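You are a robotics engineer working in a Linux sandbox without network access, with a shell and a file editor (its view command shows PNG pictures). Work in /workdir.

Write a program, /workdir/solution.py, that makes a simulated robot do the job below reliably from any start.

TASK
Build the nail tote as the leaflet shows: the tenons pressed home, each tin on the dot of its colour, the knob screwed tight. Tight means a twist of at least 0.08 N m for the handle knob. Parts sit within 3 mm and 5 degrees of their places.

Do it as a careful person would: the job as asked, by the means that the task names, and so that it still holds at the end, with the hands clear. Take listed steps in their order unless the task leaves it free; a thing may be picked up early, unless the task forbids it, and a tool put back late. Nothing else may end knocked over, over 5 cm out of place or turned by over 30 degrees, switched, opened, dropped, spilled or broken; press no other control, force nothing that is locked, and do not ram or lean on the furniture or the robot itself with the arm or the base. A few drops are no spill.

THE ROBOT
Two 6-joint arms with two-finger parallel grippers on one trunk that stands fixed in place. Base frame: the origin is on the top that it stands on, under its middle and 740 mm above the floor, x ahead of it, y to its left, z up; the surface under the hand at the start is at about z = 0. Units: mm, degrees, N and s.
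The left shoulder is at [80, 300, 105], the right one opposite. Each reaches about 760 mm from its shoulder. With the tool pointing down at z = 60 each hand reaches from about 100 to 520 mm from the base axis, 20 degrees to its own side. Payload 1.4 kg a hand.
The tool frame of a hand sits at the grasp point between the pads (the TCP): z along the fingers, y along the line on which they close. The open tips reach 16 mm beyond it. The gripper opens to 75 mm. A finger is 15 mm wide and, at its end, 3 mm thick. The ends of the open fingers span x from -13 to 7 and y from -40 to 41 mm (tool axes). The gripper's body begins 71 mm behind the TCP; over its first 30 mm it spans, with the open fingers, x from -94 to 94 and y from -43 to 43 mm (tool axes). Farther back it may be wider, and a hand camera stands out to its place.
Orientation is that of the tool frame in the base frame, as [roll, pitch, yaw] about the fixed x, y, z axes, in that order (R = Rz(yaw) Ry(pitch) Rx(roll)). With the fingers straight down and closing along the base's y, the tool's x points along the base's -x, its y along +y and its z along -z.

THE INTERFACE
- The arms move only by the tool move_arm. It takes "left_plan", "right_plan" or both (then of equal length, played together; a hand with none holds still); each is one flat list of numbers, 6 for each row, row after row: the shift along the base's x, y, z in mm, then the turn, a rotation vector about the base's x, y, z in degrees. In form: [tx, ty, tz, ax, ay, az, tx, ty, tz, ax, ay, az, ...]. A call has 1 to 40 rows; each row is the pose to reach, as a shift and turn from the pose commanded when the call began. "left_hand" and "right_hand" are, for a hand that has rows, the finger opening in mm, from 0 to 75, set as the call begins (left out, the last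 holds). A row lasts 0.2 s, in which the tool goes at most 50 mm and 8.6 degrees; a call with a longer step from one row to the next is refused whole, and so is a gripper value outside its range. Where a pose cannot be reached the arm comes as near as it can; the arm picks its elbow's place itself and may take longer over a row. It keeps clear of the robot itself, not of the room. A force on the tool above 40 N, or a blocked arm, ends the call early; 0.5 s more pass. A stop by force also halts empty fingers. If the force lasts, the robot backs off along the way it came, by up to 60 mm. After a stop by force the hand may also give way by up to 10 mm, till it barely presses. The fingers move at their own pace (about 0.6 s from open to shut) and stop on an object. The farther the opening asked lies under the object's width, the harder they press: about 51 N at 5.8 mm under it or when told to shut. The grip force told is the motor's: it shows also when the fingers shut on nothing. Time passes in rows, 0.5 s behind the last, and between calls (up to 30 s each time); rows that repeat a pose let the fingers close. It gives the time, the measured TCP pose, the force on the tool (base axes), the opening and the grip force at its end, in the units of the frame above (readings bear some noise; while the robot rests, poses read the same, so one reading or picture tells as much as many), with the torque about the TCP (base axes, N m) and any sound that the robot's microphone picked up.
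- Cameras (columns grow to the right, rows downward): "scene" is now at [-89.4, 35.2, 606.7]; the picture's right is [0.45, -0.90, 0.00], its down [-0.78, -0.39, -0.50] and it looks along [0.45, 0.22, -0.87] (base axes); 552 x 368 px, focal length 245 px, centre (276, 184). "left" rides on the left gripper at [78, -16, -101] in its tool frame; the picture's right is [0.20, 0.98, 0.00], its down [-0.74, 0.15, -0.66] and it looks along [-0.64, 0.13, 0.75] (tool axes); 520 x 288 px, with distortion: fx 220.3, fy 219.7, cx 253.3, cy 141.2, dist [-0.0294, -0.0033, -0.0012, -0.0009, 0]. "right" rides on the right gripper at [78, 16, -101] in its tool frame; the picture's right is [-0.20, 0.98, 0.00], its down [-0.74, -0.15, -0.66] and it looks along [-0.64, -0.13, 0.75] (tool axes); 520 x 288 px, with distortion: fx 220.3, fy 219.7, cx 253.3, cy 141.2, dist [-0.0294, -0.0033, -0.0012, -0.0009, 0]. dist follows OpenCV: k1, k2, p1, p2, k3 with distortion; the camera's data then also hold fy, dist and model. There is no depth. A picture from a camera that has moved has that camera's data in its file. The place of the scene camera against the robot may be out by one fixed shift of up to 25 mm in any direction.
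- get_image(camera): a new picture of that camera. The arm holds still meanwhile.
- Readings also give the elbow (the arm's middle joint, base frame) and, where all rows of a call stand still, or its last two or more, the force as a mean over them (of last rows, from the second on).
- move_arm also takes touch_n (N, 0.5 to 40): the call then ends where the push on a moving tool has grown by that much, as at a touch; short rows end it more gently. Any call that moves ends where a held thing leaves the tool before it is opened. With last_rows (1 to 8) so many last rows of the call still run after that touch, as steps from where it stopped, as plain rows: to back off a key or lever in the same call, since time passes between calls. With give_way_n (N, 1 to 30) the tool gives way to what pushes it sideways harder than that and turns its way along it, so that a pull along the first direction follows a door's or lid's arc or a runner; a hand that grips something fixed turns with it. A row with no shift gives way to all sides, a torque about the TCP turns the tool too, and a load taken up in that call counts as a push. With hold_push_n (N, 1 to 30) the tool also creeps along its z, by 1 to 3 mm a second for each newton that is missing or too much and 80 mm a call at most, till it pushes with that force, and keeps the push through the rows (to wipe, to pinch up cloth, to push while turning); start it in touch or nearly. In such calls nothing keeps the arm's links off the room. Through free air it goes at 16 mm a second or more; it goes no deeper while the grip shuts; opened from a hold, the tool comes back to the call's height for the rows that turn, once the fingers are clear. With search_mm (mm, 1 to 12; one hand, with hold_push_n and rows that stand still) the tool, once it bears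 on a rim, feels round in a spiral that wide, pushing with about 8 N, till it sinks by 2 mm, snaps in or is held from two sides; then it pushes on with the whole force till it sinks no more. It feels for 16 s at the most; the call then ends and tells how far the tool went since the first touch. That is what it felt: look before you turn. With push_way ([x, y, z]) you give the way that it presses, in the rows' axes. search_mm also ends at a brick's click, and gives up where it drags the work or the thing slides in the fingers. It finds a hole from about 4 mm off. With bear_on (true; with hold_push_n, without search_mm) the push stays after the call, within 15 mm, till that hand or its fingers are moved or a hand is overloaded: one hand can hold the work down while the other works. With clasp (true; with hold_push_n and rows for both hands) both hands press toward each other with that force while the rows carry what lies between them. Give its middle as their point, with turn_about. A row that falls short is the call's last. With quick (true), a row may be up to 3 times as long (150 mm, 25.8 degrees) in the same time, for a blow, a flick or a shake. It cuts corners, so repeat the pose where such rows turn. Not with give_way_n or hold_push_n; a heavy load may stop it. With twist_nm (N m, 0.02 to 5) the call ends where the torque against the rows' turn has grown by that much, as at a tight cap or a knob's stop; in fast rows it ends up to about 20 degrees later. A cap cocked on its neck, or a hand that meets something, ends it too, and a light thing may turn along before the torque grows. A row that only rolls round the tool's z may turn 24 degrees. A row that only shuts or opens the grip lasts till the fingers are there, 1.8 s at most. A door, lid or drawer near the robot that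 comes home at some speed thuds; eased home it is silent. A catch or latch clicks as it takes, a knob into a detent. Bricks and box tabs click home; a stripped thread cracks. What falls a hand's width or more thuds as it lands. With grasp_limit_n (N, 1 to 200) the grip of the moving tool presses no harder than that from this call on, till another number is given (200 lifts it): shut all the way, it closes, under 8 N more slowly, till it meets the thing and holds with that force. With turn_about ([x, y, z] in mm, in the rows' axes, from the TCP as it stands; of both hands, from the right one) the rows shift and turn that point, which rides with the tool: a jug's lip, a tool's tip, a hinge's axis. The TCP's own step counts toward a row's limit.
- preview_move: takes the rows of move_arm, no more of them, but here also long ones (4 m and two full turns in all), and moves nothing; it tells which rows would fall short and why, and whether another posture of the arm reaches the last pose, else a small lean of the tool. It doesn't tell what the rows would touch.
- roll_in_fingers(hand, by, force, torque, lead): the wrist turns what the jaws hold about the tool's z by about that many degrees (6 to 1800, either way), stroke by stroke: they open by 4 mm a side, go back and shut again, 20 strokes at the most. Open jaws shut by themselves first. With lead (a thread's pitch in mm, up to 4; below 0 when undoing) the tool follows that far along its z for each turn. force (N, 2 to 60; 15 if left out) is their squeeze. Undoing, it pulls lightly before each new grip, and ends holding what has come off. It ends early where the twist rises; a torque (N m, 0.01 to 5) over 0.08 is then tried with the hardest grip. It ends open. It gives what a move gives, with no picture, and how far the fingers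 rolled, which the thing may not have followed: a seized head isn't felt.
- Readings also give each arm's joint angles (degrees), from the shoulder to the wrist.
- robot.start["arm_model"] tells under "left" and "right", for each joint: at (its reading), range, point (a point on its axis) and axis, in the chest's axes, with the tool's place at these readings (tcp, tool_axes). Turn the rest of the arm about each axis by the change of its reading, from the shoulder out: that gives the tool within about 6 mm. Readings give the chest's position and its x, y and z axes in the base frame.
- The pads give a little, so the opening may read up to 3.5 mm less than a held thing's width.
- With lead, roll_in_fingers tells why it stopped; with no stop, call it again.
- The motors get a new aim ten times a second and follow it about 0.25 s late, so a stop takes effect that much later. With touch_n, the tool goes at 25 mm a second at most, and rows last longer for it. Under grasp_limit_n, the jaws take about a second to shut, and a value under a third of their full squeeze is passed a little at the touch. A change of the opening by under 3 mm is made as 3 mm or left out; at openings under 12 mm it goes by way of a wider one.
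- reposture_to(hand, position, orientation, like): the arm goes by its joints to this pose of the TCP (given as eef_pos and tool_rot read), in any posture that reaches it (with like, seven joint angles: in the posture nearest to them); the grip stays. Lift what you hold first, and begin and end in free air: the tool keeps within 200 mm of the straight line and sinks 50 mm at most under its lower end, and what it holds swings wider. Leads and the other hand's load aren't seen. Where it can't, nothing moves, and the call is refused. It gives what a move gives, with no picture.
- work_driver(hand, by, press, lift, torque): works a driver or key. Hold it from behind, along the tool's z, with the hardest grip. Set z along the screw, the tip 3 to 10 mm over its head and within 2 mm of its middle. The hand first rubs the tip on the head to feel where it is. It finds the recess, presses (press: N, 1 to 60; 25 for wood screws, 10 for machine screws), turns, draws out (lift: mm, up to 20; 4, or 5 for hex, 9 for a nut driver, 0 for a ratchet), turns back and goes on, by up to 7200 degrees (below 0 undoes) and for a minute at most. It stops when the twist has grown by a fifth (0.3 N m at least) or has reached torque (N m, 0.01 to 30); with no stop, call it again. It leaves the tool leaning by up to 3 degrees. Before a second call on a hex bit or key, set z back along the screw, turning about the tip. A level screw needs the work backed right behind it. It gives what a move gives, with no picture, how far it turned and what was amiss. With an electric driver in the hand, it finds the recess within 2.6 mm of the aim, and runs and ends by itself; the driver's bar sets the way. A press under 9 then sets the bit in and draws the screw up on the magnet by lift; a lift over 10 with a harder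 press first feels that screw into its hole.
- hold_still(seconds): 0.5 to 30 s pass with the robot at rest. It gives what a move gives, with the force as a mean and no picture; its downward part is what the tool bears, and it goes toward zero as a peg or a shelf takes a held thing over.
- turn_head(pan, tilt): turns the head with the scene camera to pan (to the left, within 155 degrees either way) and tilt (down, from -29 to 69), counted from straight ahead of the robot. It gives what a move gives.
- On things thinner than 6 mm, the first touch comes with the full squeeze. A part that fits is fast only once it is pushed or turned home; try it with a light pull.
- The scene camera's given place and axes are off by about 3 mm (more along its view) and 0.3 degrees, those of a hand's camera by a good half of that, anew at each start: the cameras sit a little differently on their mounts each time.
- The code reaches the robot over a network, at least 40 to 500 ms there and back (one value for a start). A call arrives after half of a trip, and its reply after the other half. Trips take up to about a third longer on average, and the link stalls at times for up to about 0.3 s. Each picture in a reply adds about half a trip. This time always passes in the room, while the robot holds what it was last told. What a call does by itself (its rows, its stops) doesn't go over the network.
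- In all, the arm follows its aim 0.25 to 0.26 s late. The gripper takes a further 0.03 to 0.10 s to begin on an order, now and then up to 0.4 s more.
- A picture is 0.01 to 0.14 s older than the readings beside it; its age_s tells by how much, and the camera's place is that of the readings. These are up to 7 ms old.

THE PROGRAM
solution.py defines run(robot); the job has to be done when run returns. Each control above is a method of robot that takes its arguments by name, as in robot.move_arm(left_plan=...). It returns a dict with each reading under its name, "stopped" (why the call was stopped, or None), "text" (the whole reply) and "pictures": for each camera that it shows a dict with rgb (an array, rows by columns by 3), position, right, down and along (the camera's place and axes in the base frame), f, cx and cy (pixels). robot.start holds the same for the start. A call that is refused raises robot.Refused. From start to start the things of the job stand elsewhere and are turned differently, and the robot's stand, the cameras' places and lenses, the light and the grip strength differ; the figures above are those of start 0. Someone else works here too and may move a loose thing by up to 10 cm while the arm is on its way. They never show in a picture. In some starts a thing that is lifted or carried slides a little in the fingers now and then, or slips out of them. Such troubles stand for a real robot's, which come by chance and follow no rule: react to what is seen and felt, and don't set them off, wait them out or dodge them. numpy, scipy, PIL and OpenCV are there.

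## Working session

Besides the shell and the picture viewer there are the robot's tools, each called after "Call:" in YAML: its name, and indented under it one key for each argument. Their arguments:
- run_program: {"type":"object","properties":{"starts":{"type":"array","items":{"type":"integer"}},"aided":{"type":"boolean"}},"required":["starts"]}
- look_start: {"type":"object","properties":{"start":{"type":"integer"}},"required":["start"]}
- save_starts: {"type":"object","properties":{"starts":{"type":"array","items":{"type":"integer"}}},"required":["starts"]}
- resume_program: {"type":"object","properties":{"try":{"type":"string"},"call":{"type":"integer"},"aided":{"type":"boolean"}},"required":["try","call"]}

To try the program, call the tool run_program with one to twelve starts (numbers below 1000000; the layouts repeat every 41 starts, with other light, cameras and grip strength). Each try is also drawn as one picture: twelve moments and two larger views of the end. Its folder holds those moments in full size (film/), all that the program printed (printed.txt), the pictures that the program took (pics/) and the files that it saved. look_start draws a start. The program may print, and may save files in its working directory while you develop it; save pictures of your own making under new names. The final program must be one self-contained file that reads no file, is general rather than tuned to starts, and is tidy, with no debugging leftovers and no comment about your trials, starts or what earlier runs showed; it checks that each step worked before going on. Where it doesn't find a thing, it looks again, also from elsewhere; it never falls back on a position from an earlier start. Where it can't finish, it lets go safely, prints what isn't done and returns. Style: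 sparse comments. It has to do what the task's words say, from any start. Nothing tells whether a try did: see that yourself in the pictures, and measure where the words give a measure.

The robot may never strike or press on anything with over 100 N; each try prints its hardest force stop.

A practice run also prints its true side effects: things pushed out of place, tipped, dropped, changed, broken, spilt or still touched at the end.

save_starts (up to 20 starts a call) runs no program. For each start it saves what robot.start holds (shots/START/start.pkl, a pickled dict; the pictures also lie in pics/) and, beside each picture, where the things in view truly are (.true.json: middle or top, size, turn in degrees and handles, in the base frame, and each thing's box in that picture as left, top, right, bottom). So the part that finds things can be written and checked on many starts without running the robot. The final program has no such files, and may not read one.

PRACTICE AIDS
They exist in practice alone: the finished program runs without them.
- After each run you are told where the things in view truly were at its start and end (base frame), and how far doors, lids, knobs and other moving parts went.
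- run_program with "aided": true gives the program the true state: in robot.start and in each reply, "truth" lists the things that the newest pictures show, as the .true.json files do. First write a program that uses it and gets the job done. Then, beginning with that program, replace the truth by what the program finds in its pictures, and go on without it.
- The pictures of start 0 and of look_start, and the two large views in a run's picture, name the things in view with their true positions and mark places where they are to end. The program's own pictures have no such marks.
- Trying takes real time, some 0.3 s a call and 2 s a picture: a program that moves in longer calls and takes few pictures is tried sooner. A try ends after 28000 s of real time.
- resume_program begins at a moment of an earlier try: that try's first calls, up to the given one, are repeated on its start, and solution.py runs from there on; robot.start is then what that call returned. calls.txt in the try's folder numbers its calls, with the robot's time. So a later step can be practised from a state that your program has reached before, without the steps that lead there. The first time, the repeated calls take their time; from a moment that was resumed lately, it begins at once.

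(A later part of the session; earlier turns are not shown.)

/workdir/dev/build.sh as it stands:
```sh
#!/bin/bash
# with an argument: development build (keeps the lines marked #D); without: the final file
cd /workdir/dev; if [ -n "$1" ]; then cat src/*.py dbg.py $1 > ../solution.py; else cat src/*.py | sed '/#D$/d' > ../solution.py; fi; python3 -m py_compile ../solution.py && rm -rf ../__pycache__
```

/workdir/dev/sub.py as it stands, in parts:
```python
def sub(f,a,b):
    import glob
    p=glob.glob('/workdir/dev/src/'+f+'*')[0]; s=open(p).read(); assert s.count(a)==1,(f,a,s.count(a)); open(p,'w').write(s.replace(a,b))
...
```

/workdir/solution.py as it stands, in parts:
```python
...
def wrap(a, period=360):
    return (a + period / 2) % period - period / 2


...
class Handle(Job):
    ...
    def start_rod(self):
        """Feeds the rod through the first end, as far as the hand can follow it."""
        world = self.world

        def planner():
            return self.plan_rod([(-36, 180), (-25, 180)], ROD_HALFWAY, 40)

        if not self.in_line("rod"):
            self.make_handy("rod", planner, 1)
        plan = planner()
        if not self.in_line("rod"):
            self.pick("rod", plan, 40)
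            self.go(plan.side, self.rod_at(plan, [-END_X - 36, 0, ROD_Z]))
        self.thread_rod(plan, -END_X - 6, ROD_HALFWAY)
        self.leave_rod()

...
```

```bash
cd /workdir/dev; cat src/a_geom.py src/b_shapes.py | sed '/#D$/d'
```

```text
"""Builds the nail tote: floor, cross dividers, ends, long divider, sides, tins, rod, knob.

Lengths are in mm, angles in degrees, poses are 4 x 4 matrices in the base frame.
"""
import contextlib
import copy
import functools
import itertools
import re

import cv2
import numpy as np


# ---------------------------------------------------------------- geometry

UP = np.array([0.0, 0.0, 1.0])


def rotv(v):
    return cv2.Rodrigues(np.radians(np.asarray(v, float)))[0]


def vrot(R):
    v = np.array([R[2, 1] - R[1, 2], R[0, 2] - R[2, 0], R[1, 0] - R[0, 1]]) / 2
    s, c = np.linalg.norm(v), (np.trace(R) - 1) / 2
    if s < 1e-6:
        return np.degrees(v if c > 0 else cv2.Rodrigues(R)[0].ravel())
    return np.degrees(v * np.arctan2(s, c) / s)


def about(axis, angle):
    a, i, j = np.radians(angle), (axis + 1) % 3, (axis + 2) % 3
    R = np.zeros(np.shape(a) + (3, 3))
    R[..., axis, axis] = 1
    R[..., i, i] = R[..., j, j] = np.cos(a)
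    R[..., j, i] = np.sin(a)
    R[..., i, j] = -R[..., j, i]
    return R


def Rx(a):
    return about(0, a)


def Ry(a):
    return about(1, a)


def Rz(a):
    return about(2, a)


def pose(R=np.eye(3), p=(0, 0, 0)):
    T = np.zeros(R.shape[:-2] + (4, 4))
    T[..., :3, :3], T[..., :3, 3], T[..., 3, 3] = R, p, 1
    return T


def shift(x, y, z):
    return pose(p=(x, y, z))


def back_turn(R):
    return np.swapaxes(R, -1, -2)


def inv(T):
    R = back_turn(T[..., :3, :3])
    return pose(R, -(R @ T[..., :3, 3:])[..., 0])


def nudge(v):
    return pose(rotv(v[3:]), v[:3])


def offset(T):
    return np.r_[T[:3, 3], vrot(T[:3, :3])]


def apply(T, P):
    return np.asarray(P, float) @ T[:3, :3].T + T[:3, 3]


def norm(v):
    return np.linalg.norm(v, axis=-1)


def unit(v):
    return v / np.maximum(norm(v), 1e-9)[..., None]


def wrap(a, period=360):
    return (a + period / 2) % period - period / 2


def heading(v):
    return np.degrees(np.arctan2(v[..., 1], v[..., 0]))


def blend(A, B, t):
    turn = rotv(t * vrot(B[:3, :3] @ A[:3, :3].T))
    return pose(turn @ A[:3, :3], A[:3, 3] + t * (B[:3, 3] - A[:3, 3]))


def down(yaw=0.0, tilt=0.0):
    """Fingers down, the camera looking toward yaw; tilt swings the fingers that way."""
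    return Rz(yaw) @ Ry(-tilt) @ np.diag([-1.0, 1.0, -1.0])


# ---------------------------------------------------------------- arm kinematics

SIGN, OTHER = {"left": 1, "right": -1}, {"left": "right", "right": "left"}
UPPER_ARM, FOREARM, FOREARM_BEND, WRIST = 264.0, 252.2, 13.78, 74.0
HAND = np.array([44.0, 0.0, 165.7])
LIMITS = np.array([[-148, 173], [-88, 118], [24, 175], [-88, 88], [2, 178], [-118, 118]], float)
# Balls (x, y, z, radius) that fill the mast and, as each arm meets them, both shoulders.
MAST = [[-4, 0, 25, 52], [1, 0, 70, 36], [-4, 0, 110, 24], [-9, 0, 150, 19], [-17, 0, 190, 17], [-28, 0, 230, 17],
        [-38, 0, 270, 17], [-48, 0, 315, 18], [-58, 0, 360, 20], [-66, 0, 420, 30], [-80, 0, 500, 57], [-90, 0, 600, 87]]
BODY = {side: np.array(MAST + [[60, 300 * s, 108, 61], [60, -300 * s, 95, 42]], float) for side, s in SIGN.items()}


def mount_gaps(P):
    """How far these points are from the boxes that the robot keeps clear round the mounts of its arms."""
    out = np.stack([abs(P[..., 0] - 59.5) - 34, abs(abs(P[..., 1]) - 300) - 109, P[..., 2] - 61])
    return np.sqrt(np.square(np.maximum(out, 0)).sum(0)) + np.minimum(out.max(0), 0)


def arm_base(side):
    return np.array([60.0, 300.0 * SIGN[side], 105.0])


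def links(side, q):
    """The tool's pose, and the places of shoulder, elbow and both wrist joints."""
    s, q = SIGN[side], np.moveaxis(q, -1, 0)
    A = Rz(-s * q[0])
    shoulder = arm_base(side) + A[..., 0] * 20
    elbow = shoulder + (A @ Ry(q[1]))[..., 2] * UPPER_ARM
    wrist = elbow + (A @ Ry(q[1] + q[2] - FOREARM_BEND))[..., 2] * FOREARM
    B = A @ Ry(q[1] + q[2] + q[3])
    knuckle = wrist + B[..., 2] * WRIST
    R = B @ Rx(-s * (q[4] - 90)) @ Rz(-s * q[5])
    return pose(R, knuckle + R @ HAND), (shoulder, elbow, wrist, knuckle)


def fk(side, q):
    return links(side, q)[0]


def ik(side, T):
    """Joint angles for a tool pose; the elbow comes out straight where the pose is too far."""
    s, R = SIGN[side], T[..., :3, :3]
    w = T[..., :3, 3] - R @ HAND - arm_base(side)
    swing = heading(w)
    R = Rz(-swing) @ R
    pitch = (heading(R[..., ::-2, 2]) + 60) % 360 - 60
    bend = np.degrees(np.arcsin(np.clip(-R[..., 1, 2], -1, 1)))
    u = np.stack([w[..., 2], norm(w[..., :2]) - 20], -1) - Ry(pitch)[..., ::-2, 2] * WRIST
    e = np.arccos(np.clip((norm(u) ** 2 - UPPER_ARM ** 2 - FOREARM ** 2) / (2 * UPPER_ARM * FOREARM), -1, 1))
    q1 = heading(u) - np.degrees(np.arctan2(FOREARM * np.sin(e), UPPER_ARM + FOREARM * np.cos(e)))
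    q2 = np.degrees(e) + FOREARM_BEND
    roll = heading((Rx(-bend) @ Ry(-pitch) @ R)[..., 0])
    return np.stack([-s * swing, q1, q2, pitch - q1 - q2, 90 - s * bend, -s * roll], -1)


def slack(q):
    """Degrees left to a joint limit, a straight elbow, a wrist over the arm's base or a camera at the upper arm."""
    pitches = np.radians(np.cumsum(q[..., 1:4], -1) - [0, FOREARM_BEND, 0])
    outreach = 20 + np.sin(pitches) @ [UPPER_ARM, FOREARM, WRIST]
    spare = np.minimum((q - LIMITS[:, 0]) * [1, 1, 0.4, 1, 1, 1], LIMITS[:, 1] - q).min(-1)
    folded = np.maximum(205 - q[..., 2] - q[..., 3], abs(q[..., 5]) - 24)
    return np.min([spare, (outreach - 90) / 5, folded], 0)


def jacobian(side, q):
    """Shift (mm) and turn (degrees) of the TCP, in base axes, for each degree of each joint."""
    T, (shoulder, elbow, wrist, knuckle) = links(side, q)
    s = SIGN[side]
    B = Rz(-s * q[0]) @ Ry(q[1] + q[2] + q[3])
    axes = np.array([[0, 0, -s], B[:, 1], B[:, 1], B[:, 1], -s * B[:, 0], -s * T[:3, 2]])
    points = np.array([arm_base(side), shoulder, elbow, wrist, knuckle, knuckle])
    return np.vstack([np.radians(np.cross(axes, T[:3, 3] - points)).T, axes.T])


def burden(side, q):
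    """The torque (N m) that the arm's own weight puts on each joint."""
    T, (shoulder, elbow, wrist, knuckle) = links(side, q)
    B = Rz(-SIGN[side] * q[0]) @ Ry(q[1] + q[2] + q[3])
    at = np.array([(shoulder + elbow) / 2, (elbow + wrist) / 2, (wrist + knuckle) / 2, knuckle + 60 * T[:3, 2]])
    weight = np.array([13.0, 10.0, 4.4, 10.0])
    joints = zip((shoulder, elbow, wrist, knuckle), (B[:, 1],) * 3 + (-SIGN[side] * B[:, 0],))
    torque = [weight[k:] @ (at[k:] - p) @ [a[1], -a[0], 0] / 1000 for k, (p, a) in enumerate(joints)]
    return np.r_[0, torque, 0]


def sag(side, q):
    return burden(side, q) * [0, 0.04, 0.05, 0.14, 0.12, 0]


# ---------------------------------------------------------------- the parts

class Solid:
    """A body made from a flat outline, in its own frame, with points along its edges.

    An edge of kind 0 shows only as a silhouette, 1 is a crease, 2 a flat mark. The faces that meet there have
    the normals n1, n2 and reach as far as w1, w2.
    """

    def __init__(self, frame, box, loops, edges):
        self.frame, self.back, self.box = frame, inv(frame), np.array(box, float)
        self.corner = np.min(loops[0], 0) - 20
        mask = np.zeros(np.ceil((np.max(loops[0], 0) + 20 - self.corner) * 2).astype(int)[::-1], np.uint8)
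        for k, loop in enumerate(loops):
            cv2.fillPoly(mask, [np.round((loop - self.corner) * 32).astype(np.int32)], int(k == 0), shift=4)
        self.field = (cv2.distanceTransform(1 - mask, cv2.DIST_L2, 5) - cv2.distanceTransform(mask, cv2.DIST_L2, 5)) / 2
        rows = []
        for a, b, *faces, kind in edges:
            length = norm(b - a)
            n = max(1, round(length / 2.5))
            rows += [np.r_[a + (b - a) * (k + 0.5) / n, unit(b - a), np.ravel(faces), kind, length / n] for k in range(n)]
        rows = np.array(rows)
        self.points, self.kind, self.step = apply(frame, rows[:, :3]), rows[:, 18], rows[:, 19]
        self.way, self.n1, self.n2, self.w1, self.w2 = (rows[:, k:k + 3] @ frame[:3, :3].T for k in range(3, 18, 3))
        inward = np.r_[self.w1, self.w2]
        self.skin = np.tile(self.points, (2, 1)) + unit(inward) * np.minimum(0.4 * norm(inward), 5)[:, None]
        self.corners = apply(frame, list(itertools.product(*self.box.T)))
        ticks = (np.linspace(a, b, int((b - a) / 18) + 2) for a, b in self.box.T)
        grid = apply(frame, list(itertools.product(*ticks)))
        self.bulk = np.r_[grid[self.distance(grid) < 1], self.points[::len(self.points) // 43 + 1]]
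        grid = apply(frame, np.random.default_rng(0).uniform(*self.box, (800, 3)))
        self.core = grid[self.distance(grid) < -2.5][:70]

    def flat_distance(self, P):
        cell = (P - self.corner) * 2
        inside = np.clip(cell, 0, np.array(self.field.shape[::-1]) - 1)
        index = np.round(inside).astype(int)
        return self.field[index[..., 1], index[..., 0]] + 0.4 * norm(cell - inside)

    def hides(self, eye, P):
        """Which of the points the body hides from the eye."""
        ray, out = unit(P - eye), np.zeros(len(P), bool)
        way = ray @ self.frame[:3, :3]
        t = (self.box[:, None] - apply(self.back, eye)) / np.where(abs(way) < 1e-9, 1e-9, way)
        t0, t1 = np.maximum(t.min(0).max(1), 0), np.minimum(t.max(0).min(1), norm(P - eye) - 1)
        i = np.flatnonzero(t0 < t1)
        if len(i):
            t = t0[i, None] + (t1 - t0)[i, None] * np.linspace(0.03, 0.97, 14)
            out[i] = (self.distance(eye + ray[i, None] * t[..., None]) < -1).any(1)
        return out


class Prism(Solid):
    """An outline drawn out along z."""

    def __init__(self, outline, low, high, frame=np.eye(4), holes=(), marks=()):
        loops, edges = [np.array(outline, float), *(hole[::-1] for hole in holes)], []
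        for loop in loops:
            for a, b, c in self.runs(loop):
                n1, n2 = np.cross(unit(b - a), UP), np.cross(unit(c - b), UP)
                edges += [(a + z * UP, b + z * UP, n1, s * UP, s * (low - high) * UP, -15 * n1, 1)
                          for z, s in ((low, -1), (high, 1))]
                edges.append((b + low * UP, b + high * UP, n1, n2, a - b, c - b, n1 @ n2 < 0.8))
        edges += [(a + high * UP, b + high * UP, UP, UP, UP, UP, 2) for loop in marks for a, b, _ in self.runs(loop)]
        super().__init__(frame, [[*loops[0].min(0), low], [*loops[0].max(0), high]], loops, edges)

    @staticmethod
    def runs(loop):
        loop = np.c_[loop, np.zeros(len(loop))]
        return zip(loop, np.roll(loop, -1, 0), np.roll(loop, -2, 0))

    def distance(self, P):
        P = apply(self.back, P)
        flat, tall = self.flat_distance(P[..., :2]), np.maximum(self.box[0, 2] - P[..., 2], P[..., 2] - self.box[1, 2])
        return np.where((flat > 0) & (tall > 0), np.hypot(flat, tall), np.maximum(flat, tall))


class Lathe(Solid):
    """A profile of (radius, z) turned about z; where it runs straight through a point, that ring is a mark."""

    def __init__(self, profile, frame=np.eye(4)):
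        profile, edges = np.array(profile, float), []
        line = np.insert(profile, 1, 0, 1)
        before, after = Rz(-4.5), Rz(4.5)
        for a, b, c in zip(line, line[1:], line[2:]):
            n1, n2 = np.cross([0, 1, 0], unit(b - a)), np.cross([0, 1, 0], unit(c - b))
            kind = 2 if n1 @ n2 > 0.999 else n1 @ n2 < 0.6
            facet = [(before @ b, after @ b, n1, n2, a - b, c - b, kind)]
            facet += [(after @ b, after @ c, n2, after @ after @ n2, UP, UP, 0)] * int(c[0] > 0)
            edges += [(*(np.array(edge[:6]) @ R), edge[6]) for edge in facet for R in Rz(np.arange(0, 360, 9))]
        (radius, high), low = profile.max(0), profile[:, 1].min()
        super().__init__(frame, [[-radius, -radius, low], [radius, radius, high]],
                         [np.r_[profile, profile[::-1] * [-1, 1]]], edges)

    def distance(self, P):
        P = apply(self.back, P)
        return self.flat_distance(np.stack([norm(P[..., :2]), P[..., 2]], -1))


def circle(r, x=0.0, y=0.0, n=40):
    a = np.arange(n) * 2 * np.pi / n
    return np.c_[x + r * np.cos(a), y + r * np.sin(a)]


def rectangle(w, h, x=0.0, y=0.0):
    return np.array([[-w, -h], [w, -h], [w, h], [-w, h]]) / 2 + [x, y]


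def block(length, width, low, high):
    return Prism(rectangle(length, width), low, high)


def panel(half, thickness, holes=()):
    """An upright board, x along it and z up, from the right half of its outline."""
    outline = list(half) + [(-x, z) for x, z in half[::-1]]
    return Prism(outline, -thickness / 2, thickness / 2, pose(Rx(90)), holes)


def rails(length, height, slots):
    """Pairs of rails along y on a plate, for slots given as (x, width)."""
    edges = [(x + s * width / 2 + 4 * s + side, z) for x, width in slots for s in (-1, 1)
             for side, z in ((-4, 4), (-4, height), (4, height), (4, 4))]
    return Prism([(edges[0][0], 0), (edges[-1][0], 0), *edges[-2:0:-1]], -length / 2, length / 2, pose(Rx(90)))


def notch(x, width, mouth, way=1):
    a, b = x - way * width / 2, x + way * width / 2
    return [(a, mouth), (a, 20), (b, 20), (b, mouth)]


# The tote's own frame lies in the middle of the floor's top face, with x toward the knob.
FLOOR_TOP, CROSS_X, END_X, SIDE_Y, ROD_Z = 14.0, 31.0, 96.0, 58.0, 130.0
TIN_RADIUS, TIN_HEIGHT = 20.0, 58.0
DOTS = {"white": (-62.5, 29), "black": (0, 29), "orange": (62.5, 29),
        "red": (-62.5, -29), "yellow": (0, -29), "blue": (62.5, -29)}
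ROUND = (*DOTS, "knob")
SLOTS = [rectangle(width, 60, s * x) for x, width in ((CROSS_X, 8), (END_X, 12)) for s in (-1, 1)]
FOOT = [(30, -12), (30, 0), (72, 0), (72, 40)] + notch(SIDE_Y, 8.8, 40, -1)
SHAPES = {
    "floor": Prism(rectangle(235.5, 149.5), -FLOOR_TOP, 0, marks=[circle(11, *at, n=24) for at in DOTS.values()] + SLOTS),
    "cross": panel(FOOT + [(4.3, 40), (4.3, 20)], 8),
    "end": panel(FOOT + [(46, 40), (23, 120), (20, 144), (9, 154)], 12, [circle(8.5, 0, ROD_Z, 24)]),
    "long": panel(notch(CROSS_X, 8.8, 0) + [(89, 0), (89, 40)], 8),
    "side": panel(notch(CROSS_X, 8.8, 0) + notch(END_X, 12.8, 0) + [(115, 0), (115, 40)], 8),
    "rod": Lathe([(0, -113), (13, -113), (13, -103), (8, -103), (8, 102), (7, 103), (3.6, 103), (3.6, 111), (0, 113)],
                 pose(Ry(90))),
    "tin": Lathe([(0, 0), *((TIN_RADIUS, z) for z in (0, 10, 34.5, TIN_HEIGHT)), (0, TIN_HEIGHT)]),
    "knob": Lathe([(0, 0), (14, 0), (14, 12), (13.2, 15), (11.4, 17.6), (8.4, 19.9), (4.5, 21.4), (0, 22)]),
}

OWN_FEET = [("robot", block(64, 200, 0, 8), shift(60, y, 0)) for y in (-300, 300)]
OWN_FEET += [("robot", block(70, 70, 0, 130), shift(x, y, 0)) for x, y in ((60, -300), (60, 300), (-4, 0))]

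# How each kind can rest on the table: as the job takes it first, then tipped over.
RESTS = {"floor": [shift(0, 0, FLOOR_TOP)], "rod": [pose(Ry(1.4), [0, 0, 10.5])],
         "tin": [np.eye(4), pose(Ry(90), [-TIN_HEIGHT / 2, 0, TIN_RADIUS]), pose(Rx(180), [0, 0, TIN_HEIGHT])],
         "knob": [np.eye(4), pose(Ry(90), [-8, 0, 14]), pose(Rx(180), [0, 0, 22])],
         "cross": [shift(0, 0, 12), pose(Rx(90), [0, 14, 4])], "end": [shift(0, 0, 12), pose(Rx(90), [0, 60, 6])],
         "long": [np.eye(4), pose(Rx(90), [0, 20, 4])], "side": [np.eye(4), pose(Rx(90), [0, 20, 4])]}
WEIGHT = {"floor": 3.0, "end": 1.5, "tin": 1.5, "cross": 0.5, "long": 0.5, "side": 0.6}

# The racks and the leaflet stand together, in a frame at the middle of the long divider's rack.
RACKED = {"long": pose(Rz(-90), [0, 0, 4]), "side 1": pose(Rz(-90), [40, 0, 4]), "side 2": pose(Rz(-90), [80, 0, 4]),
          "cross 1": shift(-125, 207, 16), "cross 2": shift(-125, 249, 16), "end 1": shift(-125, 291, 16),
          "end 2": shift(-125, 333, 16), "rod": pose(Rz(-90), [24, 250, 22])}
FIXTURES = [("rails", rails(148, 18, [(0, 9), (40, 9), (80, 9)]), np.eye(4)),
            ("rails", rails(72, 21.5, [(207, 9), (249, 9), (291, 13), (333, 13)]), pose(Rz(90), [-125, 0, 0])),
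            ("plate", block(122, 160, 0, 4), shift(40, 0, 0)), ("plate", block(88, 168, 0, 4), shift(-125, 271, 0)),
            ("cradle", panel([(55, 3), (55, 22), (65, 22), (65, 0)], 28), pose(Rz(90), [24, 255, 0])),
            ("other kit", block(40, 230, 0, 30), shift(10, -450, 0)),
            ("other kit", block(260, 300, 0, 50), shift(-10, -660, 0))]
FIXTURES += [("board", block(40, width, 0, 320), pose(Ry(22), [134, y, -8]))
             for y, width in ((15, 430), (-565, 440), (600, 440))]
```

```bash
cd /workdir/dev; cat > _e.py <<'E'
from sub import *
sub('a_geom','''def wrap(a, period=360):
    return (a + period / 2) % period - period / 2


''','')
sub('j_handle','''        """Feeds the rod through the first end, as far as the hand can follow it."""
        world = self.world

''','''        """Feeds the rod through the first end, as far as the hand can follow it."""

''')
E
python3 _e.py; grep -n "wrap(" *.py src/*.py | head -5; ./build.sh; grep -n '"""' ../solution.py | grep -i "trial\|start\b\|starts\|earlier\|\brun\b\|runs\|test\|seen in\|measured" | cut -c1-170; awk 'length>130 {print FNR": "length}' ../solution.py; cat src/e_room.py | sed '/#D$/d'
```

```text
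_e.py:2:sub('a_geom','''def wrap(a, period=360):
m3.py:8:    T,m=S.floor(); t=tr['tote floor']; e=T[:2,3]-t['centre'][:2]; out='%2d F %.2f (%3.0f %3.0f %3.0f)'%(n,m,*e,wrap(heading(T[:,0])-t['yaw']))
q42.py:20:            if all(abs(wrap(o[1]-s[1]))>15 or abs(o[2]-s[2])>12 for s in seen):
274:    """A profile of (radius, z) turned about z; where it runs straight through a point, that ring is a mark."""
432:        """From 0 to 1: how plainly an edge with this normal runs near each pixel."""
909:        """How well the arm takes each run of tool poses: the least of its gaps in mm and its slack in like measure."""
1188:        """Shares of the way, row by row, for a move that starts and ends gently."""
1248:        """Builds up a force at a point of the tool, by letting each joint's command run ahead."""
1496:        """Above 0 where a picture differs from an earlier one for no known reason, below 0 where it is the same."""
1443: 135
1772: 132
1968: 131
1983: 135
1989: 131
# ---------------------------------------------------------------- keeping clear

PARKED = {side: pose(down(55 * s, 25), [218, 530 * s, 235]) for side, s in SIGN.items()}
# Balls (x, z, radius) that fill the upper arm, the forearm and the wrist, from the far joint of each.
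LIMBS = ([(0, 0, 48), (0, -60, 40)],
         [(0, 0, 46), (-8, -40, 46), (-20, -85, 40), (-30, -130, 40), (-40, -175, 42), (-45, -215, 46)],
         [(-4, -45, 44), (0, -5, 34), (-40, -2, 34), (-70, -3, 36)])
SHOULDER = Lathe([(0, 0), (38, 0), (38, 55), (58, 75), (58, 150), (0, 150)])


def hand_balls(side, opening):
    """Balls (x, y, z, radius) that fill a hand, in its tool frame."""
    balls = []
    for z in (14.5, 9, 2, -6, -15, -26, -39, -53):
        r = np.interp(-z, [-16, 4, 16, 38, 60], [3, 6, 9, 18, 26]) / 2
        back = np.interp(-z, [-14, 20, 62], [-9, -37, -90])
        for x in np.linspace(back + r, 6.5 - r, 4):
            balls += [[x, s * (opening / 2 + r), z, r] for s in (-1, 1)]
    wide = max(43, opening / 2 + 14) - 8
    balls += [[x, y * wide, z, 8] for x in np.linspace(-86, 0, 5) for y in (-1, -0.5, 0, 0.5, 1) for z in (-71, -93)]
    balls += [[-44, 0, z, 31] for z in (-115, -145)]
    lens = np.array([80, -16 * SIGN[side], -104])
    balls += [[*((1 - t) * np.array([-15, 0, -116]) + t * lens - [0, 0, 6 * t]), 7] for t in np.linspace(0, 0.85, 7)]
    return np.array(balls + [[*lens, 20]], float)


class Room:
    """The free space around one arm and what it holds, with everything else as it stands now.

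    Things named in without are left out; the other arm, if named there, counts as parked. It also stands at
    the tool poses in later. With sight, the line from the camera to the fingertips has to stay free as well.
    """

    FAR, CRUISE, BERTH = 40.0, 72.0, 22.0

    def __init__(self, world, side, opening=None, without=(), loaded=True, later=(), sight=False, berth=BERTH):
        self.side, self.base, self.shunned, self.daring = side, world.base(side), world.shunned[side], world.daring
        self.hand = hand_balls(side, world.opening[side] if opening is None else opening)
        if sight:
            lens = world.mount[side][:3, 3]
            self.hand = np.r_[self.hand, [[*(lens + t * ([0, 0, 14] - lens)), 3] for t in np.linspace(0.2, 0.8, 9)]]
        load = world.load(side)
        if load and loaded:
            bulk = SHAPES[world.kind[load]].bulk
            self.hand = np.r_[self.hand, np.c_[apply(world.value[load], bulk), np.zeros(len(bulk))]]
        self.solids = []
        other = OTHER[side]
        for name, solid, T in world.solids() + [("shoulder", SHOULDER, world.base(other) @ shift(*arm_base(other)[:2], 0))]:
            if name != load and name not in without:
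                corners = apply(T, solid.corners)
                self.solids.append((solid, inv(T), corners.min(0) - self.FAR, corners.max(0) + self.FAR))
        stands = [PARKED[other] if other in without else world.where(other), *later]
        self.robot = np.vstack([world.body[side], *(self.arm_balls(world, other, T) + [0, 0, 0, berth] for T in stands)])
        self.own, self.zero = np.arange(len(self.robot)) < len(world.body[side]), world.value[side + " zero"]

    @classmethod
    def arm_balls(cls, world, side, T=None):
        hand = hand_balls(side, world.opening[side])
        q = ik(side, inv(world.base(side)) @ (world.where(side) if T is None else T))
        return np.column_stack(cls.balls(side, world.base(side), np.r_[hand[hand[:, 3] > 10], hand[::3]], q))

    @staticmethod
    def balls(side, base, hand, q):
        T, (shoulder, elbow, wrist, knuckle) = links(side, q)
        across = unit(np.cross(elbow - shoulder, wrist - elbow))
        limbs = []
        for (a, b), balls in zip(((shoulder, elbow), (elbow, wrist), (wrist, knuckle)), LIMBS):
            along = unit(b - a)
            limbs += [b + x * np.cross(across, along) + z * along for x, z, _ in balls]
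        points = np.concatenate([hand[:, :3] @ back_turn(T[..., :3, :3]) + T[..., None, :3, 3],
                                 np.stack(limbs, -2)], -2)
        return apply(base, points), np.r_[hand[:, 3], [r for balls in LIMBS for _, _, r in balls]]

    def gaps(self, q, fine=False):
        """For each set of true joint angles: the least gap to any thing, to the robot's body, its other arm and the table.

        With fine, gaps at the fingertips count for more, as these can be placed exactly.
        """
        points, radii = self.balls(self.side, self.base, self.hand, q)
        P, r = points.reshape(-1, 3), np.broadcast_to(radii, points.shape[:-1]).ravel()
        gap = np.full(len(P), self.FAR)
        x, y, z = np.ascontiguousarray(P.T)
        for solid, back, low, high in self.solids:
            i = np.flatnonzero(z - r < high[2])
            i = i[(x[i] + r[i] > low[0]) & (x[i] - r[i] < high[0])]
            i = i[(y[i] + r[i] > low[1]) & (y[i] - r[i] < high[1])]
            if len(i):
                gap[i] = np.minimum(gap[i], solid.distance(apply(back, P[i])) - r[i])
        gain = np.ones(len(radii))
        if fine:
            gain[:len(self.hand)] = np.interp(self.hand[:, 2], [-55, -10, 10], [1, 3, 4])
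        gap, height = gap.reshape(points.shape[:-1]) * gain, (points[..., 2] - radii) * gain
        return np.array([gap.min(-1), *self.apart(q - self.zero), height.min(-1)])

    def apart(self, q):
        """The least gaps to the robot's body and to its other arm, at these joint readings."""
        points, radii = self.balls(self.side, np.eye(4), self.hand, q)
        few = np.flatnonzero((np.arange(len(radii)) % 3 == 0) | (radii > 10))
        A, B = points[..., few, :], self.robot[:, :3]
        apart = np.sqrt(np.maximum((A * A).sum(-1)[..., None] + (B * B).sum(1) - 2 * A @ B.T, 0))
        apart = (apart - radii[few, None]).min(-2) - self.robot[:, 3]
        body = np.minimum(apart[..., self.own].min(-1), (mount_gaps(points) - radii).min(-1))
        return np.array([body, apart[..., ~self.own].min(-1)])

    def spare(self, P):
        """How far these points are from all things."""
        gaps = [solid.distance(apply(back, P)) for solid, back, _, _ in self.solids] + [mount_gaps(P)]
        return np.min(gaps + [norm(P - ball[:3]) - ball[3] for ball in self.robot], 0)

    def joints(self, T):
        return ik(self.side, inv(self.base) @ T)

    def slack(self, Q):
        """Degrees left to the joint limits and to postures that the robot has refused."""
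        Q = Q - self.zero
        return np.min([slack(Q)] + [abs(Q - q).max(-1) - 5 for q in self.shunned], 0)

    def ease(self, *stages):
        """How well the arm takes each run of tool poses: the least of its gaps in mm and its slack in like measure."""
        Q = self.joints(np.array(stages))
        ease = np.array(np.minimum(3 * self.slack(Q).min(0) - 3, self.FAR))
        for q in Q:
            fair = ease > -self.daring
            if fair.any():
                thing, body, arm, table = self.gaps(q[fair], True)
                ease[fair] = np.min([ease[fair], thing, 2.7 + 0.45 * body, arm, 2 * table], 0)
        return ease + self.daring

    def route(self, start, goal, margin=22.0):
        """A smooth path between two postures, bent away from whatever is near, and the gap it has to spare."""
        t = np.linspace(0, 1, 26)[:, None]
        t = t * t * (3 - 2 * t) * 0.4 + t * 0.6
        bends = np.c_[3 * t * (1 - t) ** 2, 3 * t * t * (1 - t)]
        straight, ends = start + (goal - start) * t, self.gaps(np.array([start, goal]))[:, None, None]
        room = min(3.0, self.slack(start), self.slack(goal))
        growth, wanted = np.array([[0.2, 0.2, 0.2, 0.4], [margin, margin, margin, self.CRUISE]])[..., None, None]

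        def judge(pulls):
            Q = straight + bends @ pulls
            tools, gaps = fk(self.side, Q)[..., :3, 3], self.gaps(Q)
            away = np.stack([norm(tools - tools[:, :1]), norm(tools - tools[:, -1:])], -1)
            short = np.minimum((ends + growth[..., None] * away).min(-1), wanted) - gaps
            short = (np.maximum(short, 0).T * [1, 0.7, 0.7, 0.5]).sum(-1).T + 5 * np.maximum(room - self.slack(Q), 0)
            spare = gaps - np.minimum((ends + 0.05 * away).min(-1) - 5, [[[5]], [[0]], [[-5]], [[5]]])
            length = norm(np.diff(tools, axis=1)).sum(1) + 2 * norm(np.diff(Q, axis=1)).sum(1)
            return length + 12 * short.sum(1) + 60 * short.max(1), short.max(1), spare.min((0, 2))

        random = np.random.default_rng(int(abs(start).sum() * 1000))
        best = np.zeros((2, 6))
        cost, short, spare = (v[0] for v in judge(best[None]))
        for k in range(60):
            if short < 1 + k / 6 and spare > 0:
                break
            size = np.array([22, 25, 22, 28, 18, 25]) * random.choice([0.15, 0.4, 1.0], (20, 1, 1))
            pulls = best * (k > 2) + size * (random.normal(size=(20, 2, 6)) + random.normal(size=(20, 1, 6)))
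            results = judge(pulls)
            i = results[0].argmin()
            if results[0][i] < cost:
                best, (cost, short, spare) = pulls[i], (v[i] for v in results)
        return straight + bends @ best, spare
```

```bash
cd /workdir/dev; ./build.sh; cp ../solution.py /tmp/final_v1.py; md5sum ../solution.py; tail -15 ../solution.py
```

```text
c197a7449e4d49558b15e6c0c722a9a1  ../solution.py
SWEEP = ((250, -380, 0), (250, 380, 0), (110, 0, 0), (450, -130, 0), (450, 170, 0), (20, -450, 0), (20, 450, 0))
VIEWS = {"left": ((-40, 10, 230), (0, 30, 200), (-20, 20, 280), (-60, 30, 200), (10, 10, 240)),
         "right": ((75, 35, 260), (45, 20, 220), (60, 25, 300), (30, 35, 220), (80, 20, 230))}


def run(robot):
    job = Build(robot)
    steps = list(job.steps())
    try:
        while steps:
            job.attempt(steps[0][1])
            steps.pop(0)
    except Exception as trouble:
        print(f"Stopped: {trouble}. Not done:", ", ".join(label for label, _ in steps))
    job.withdraw()
```

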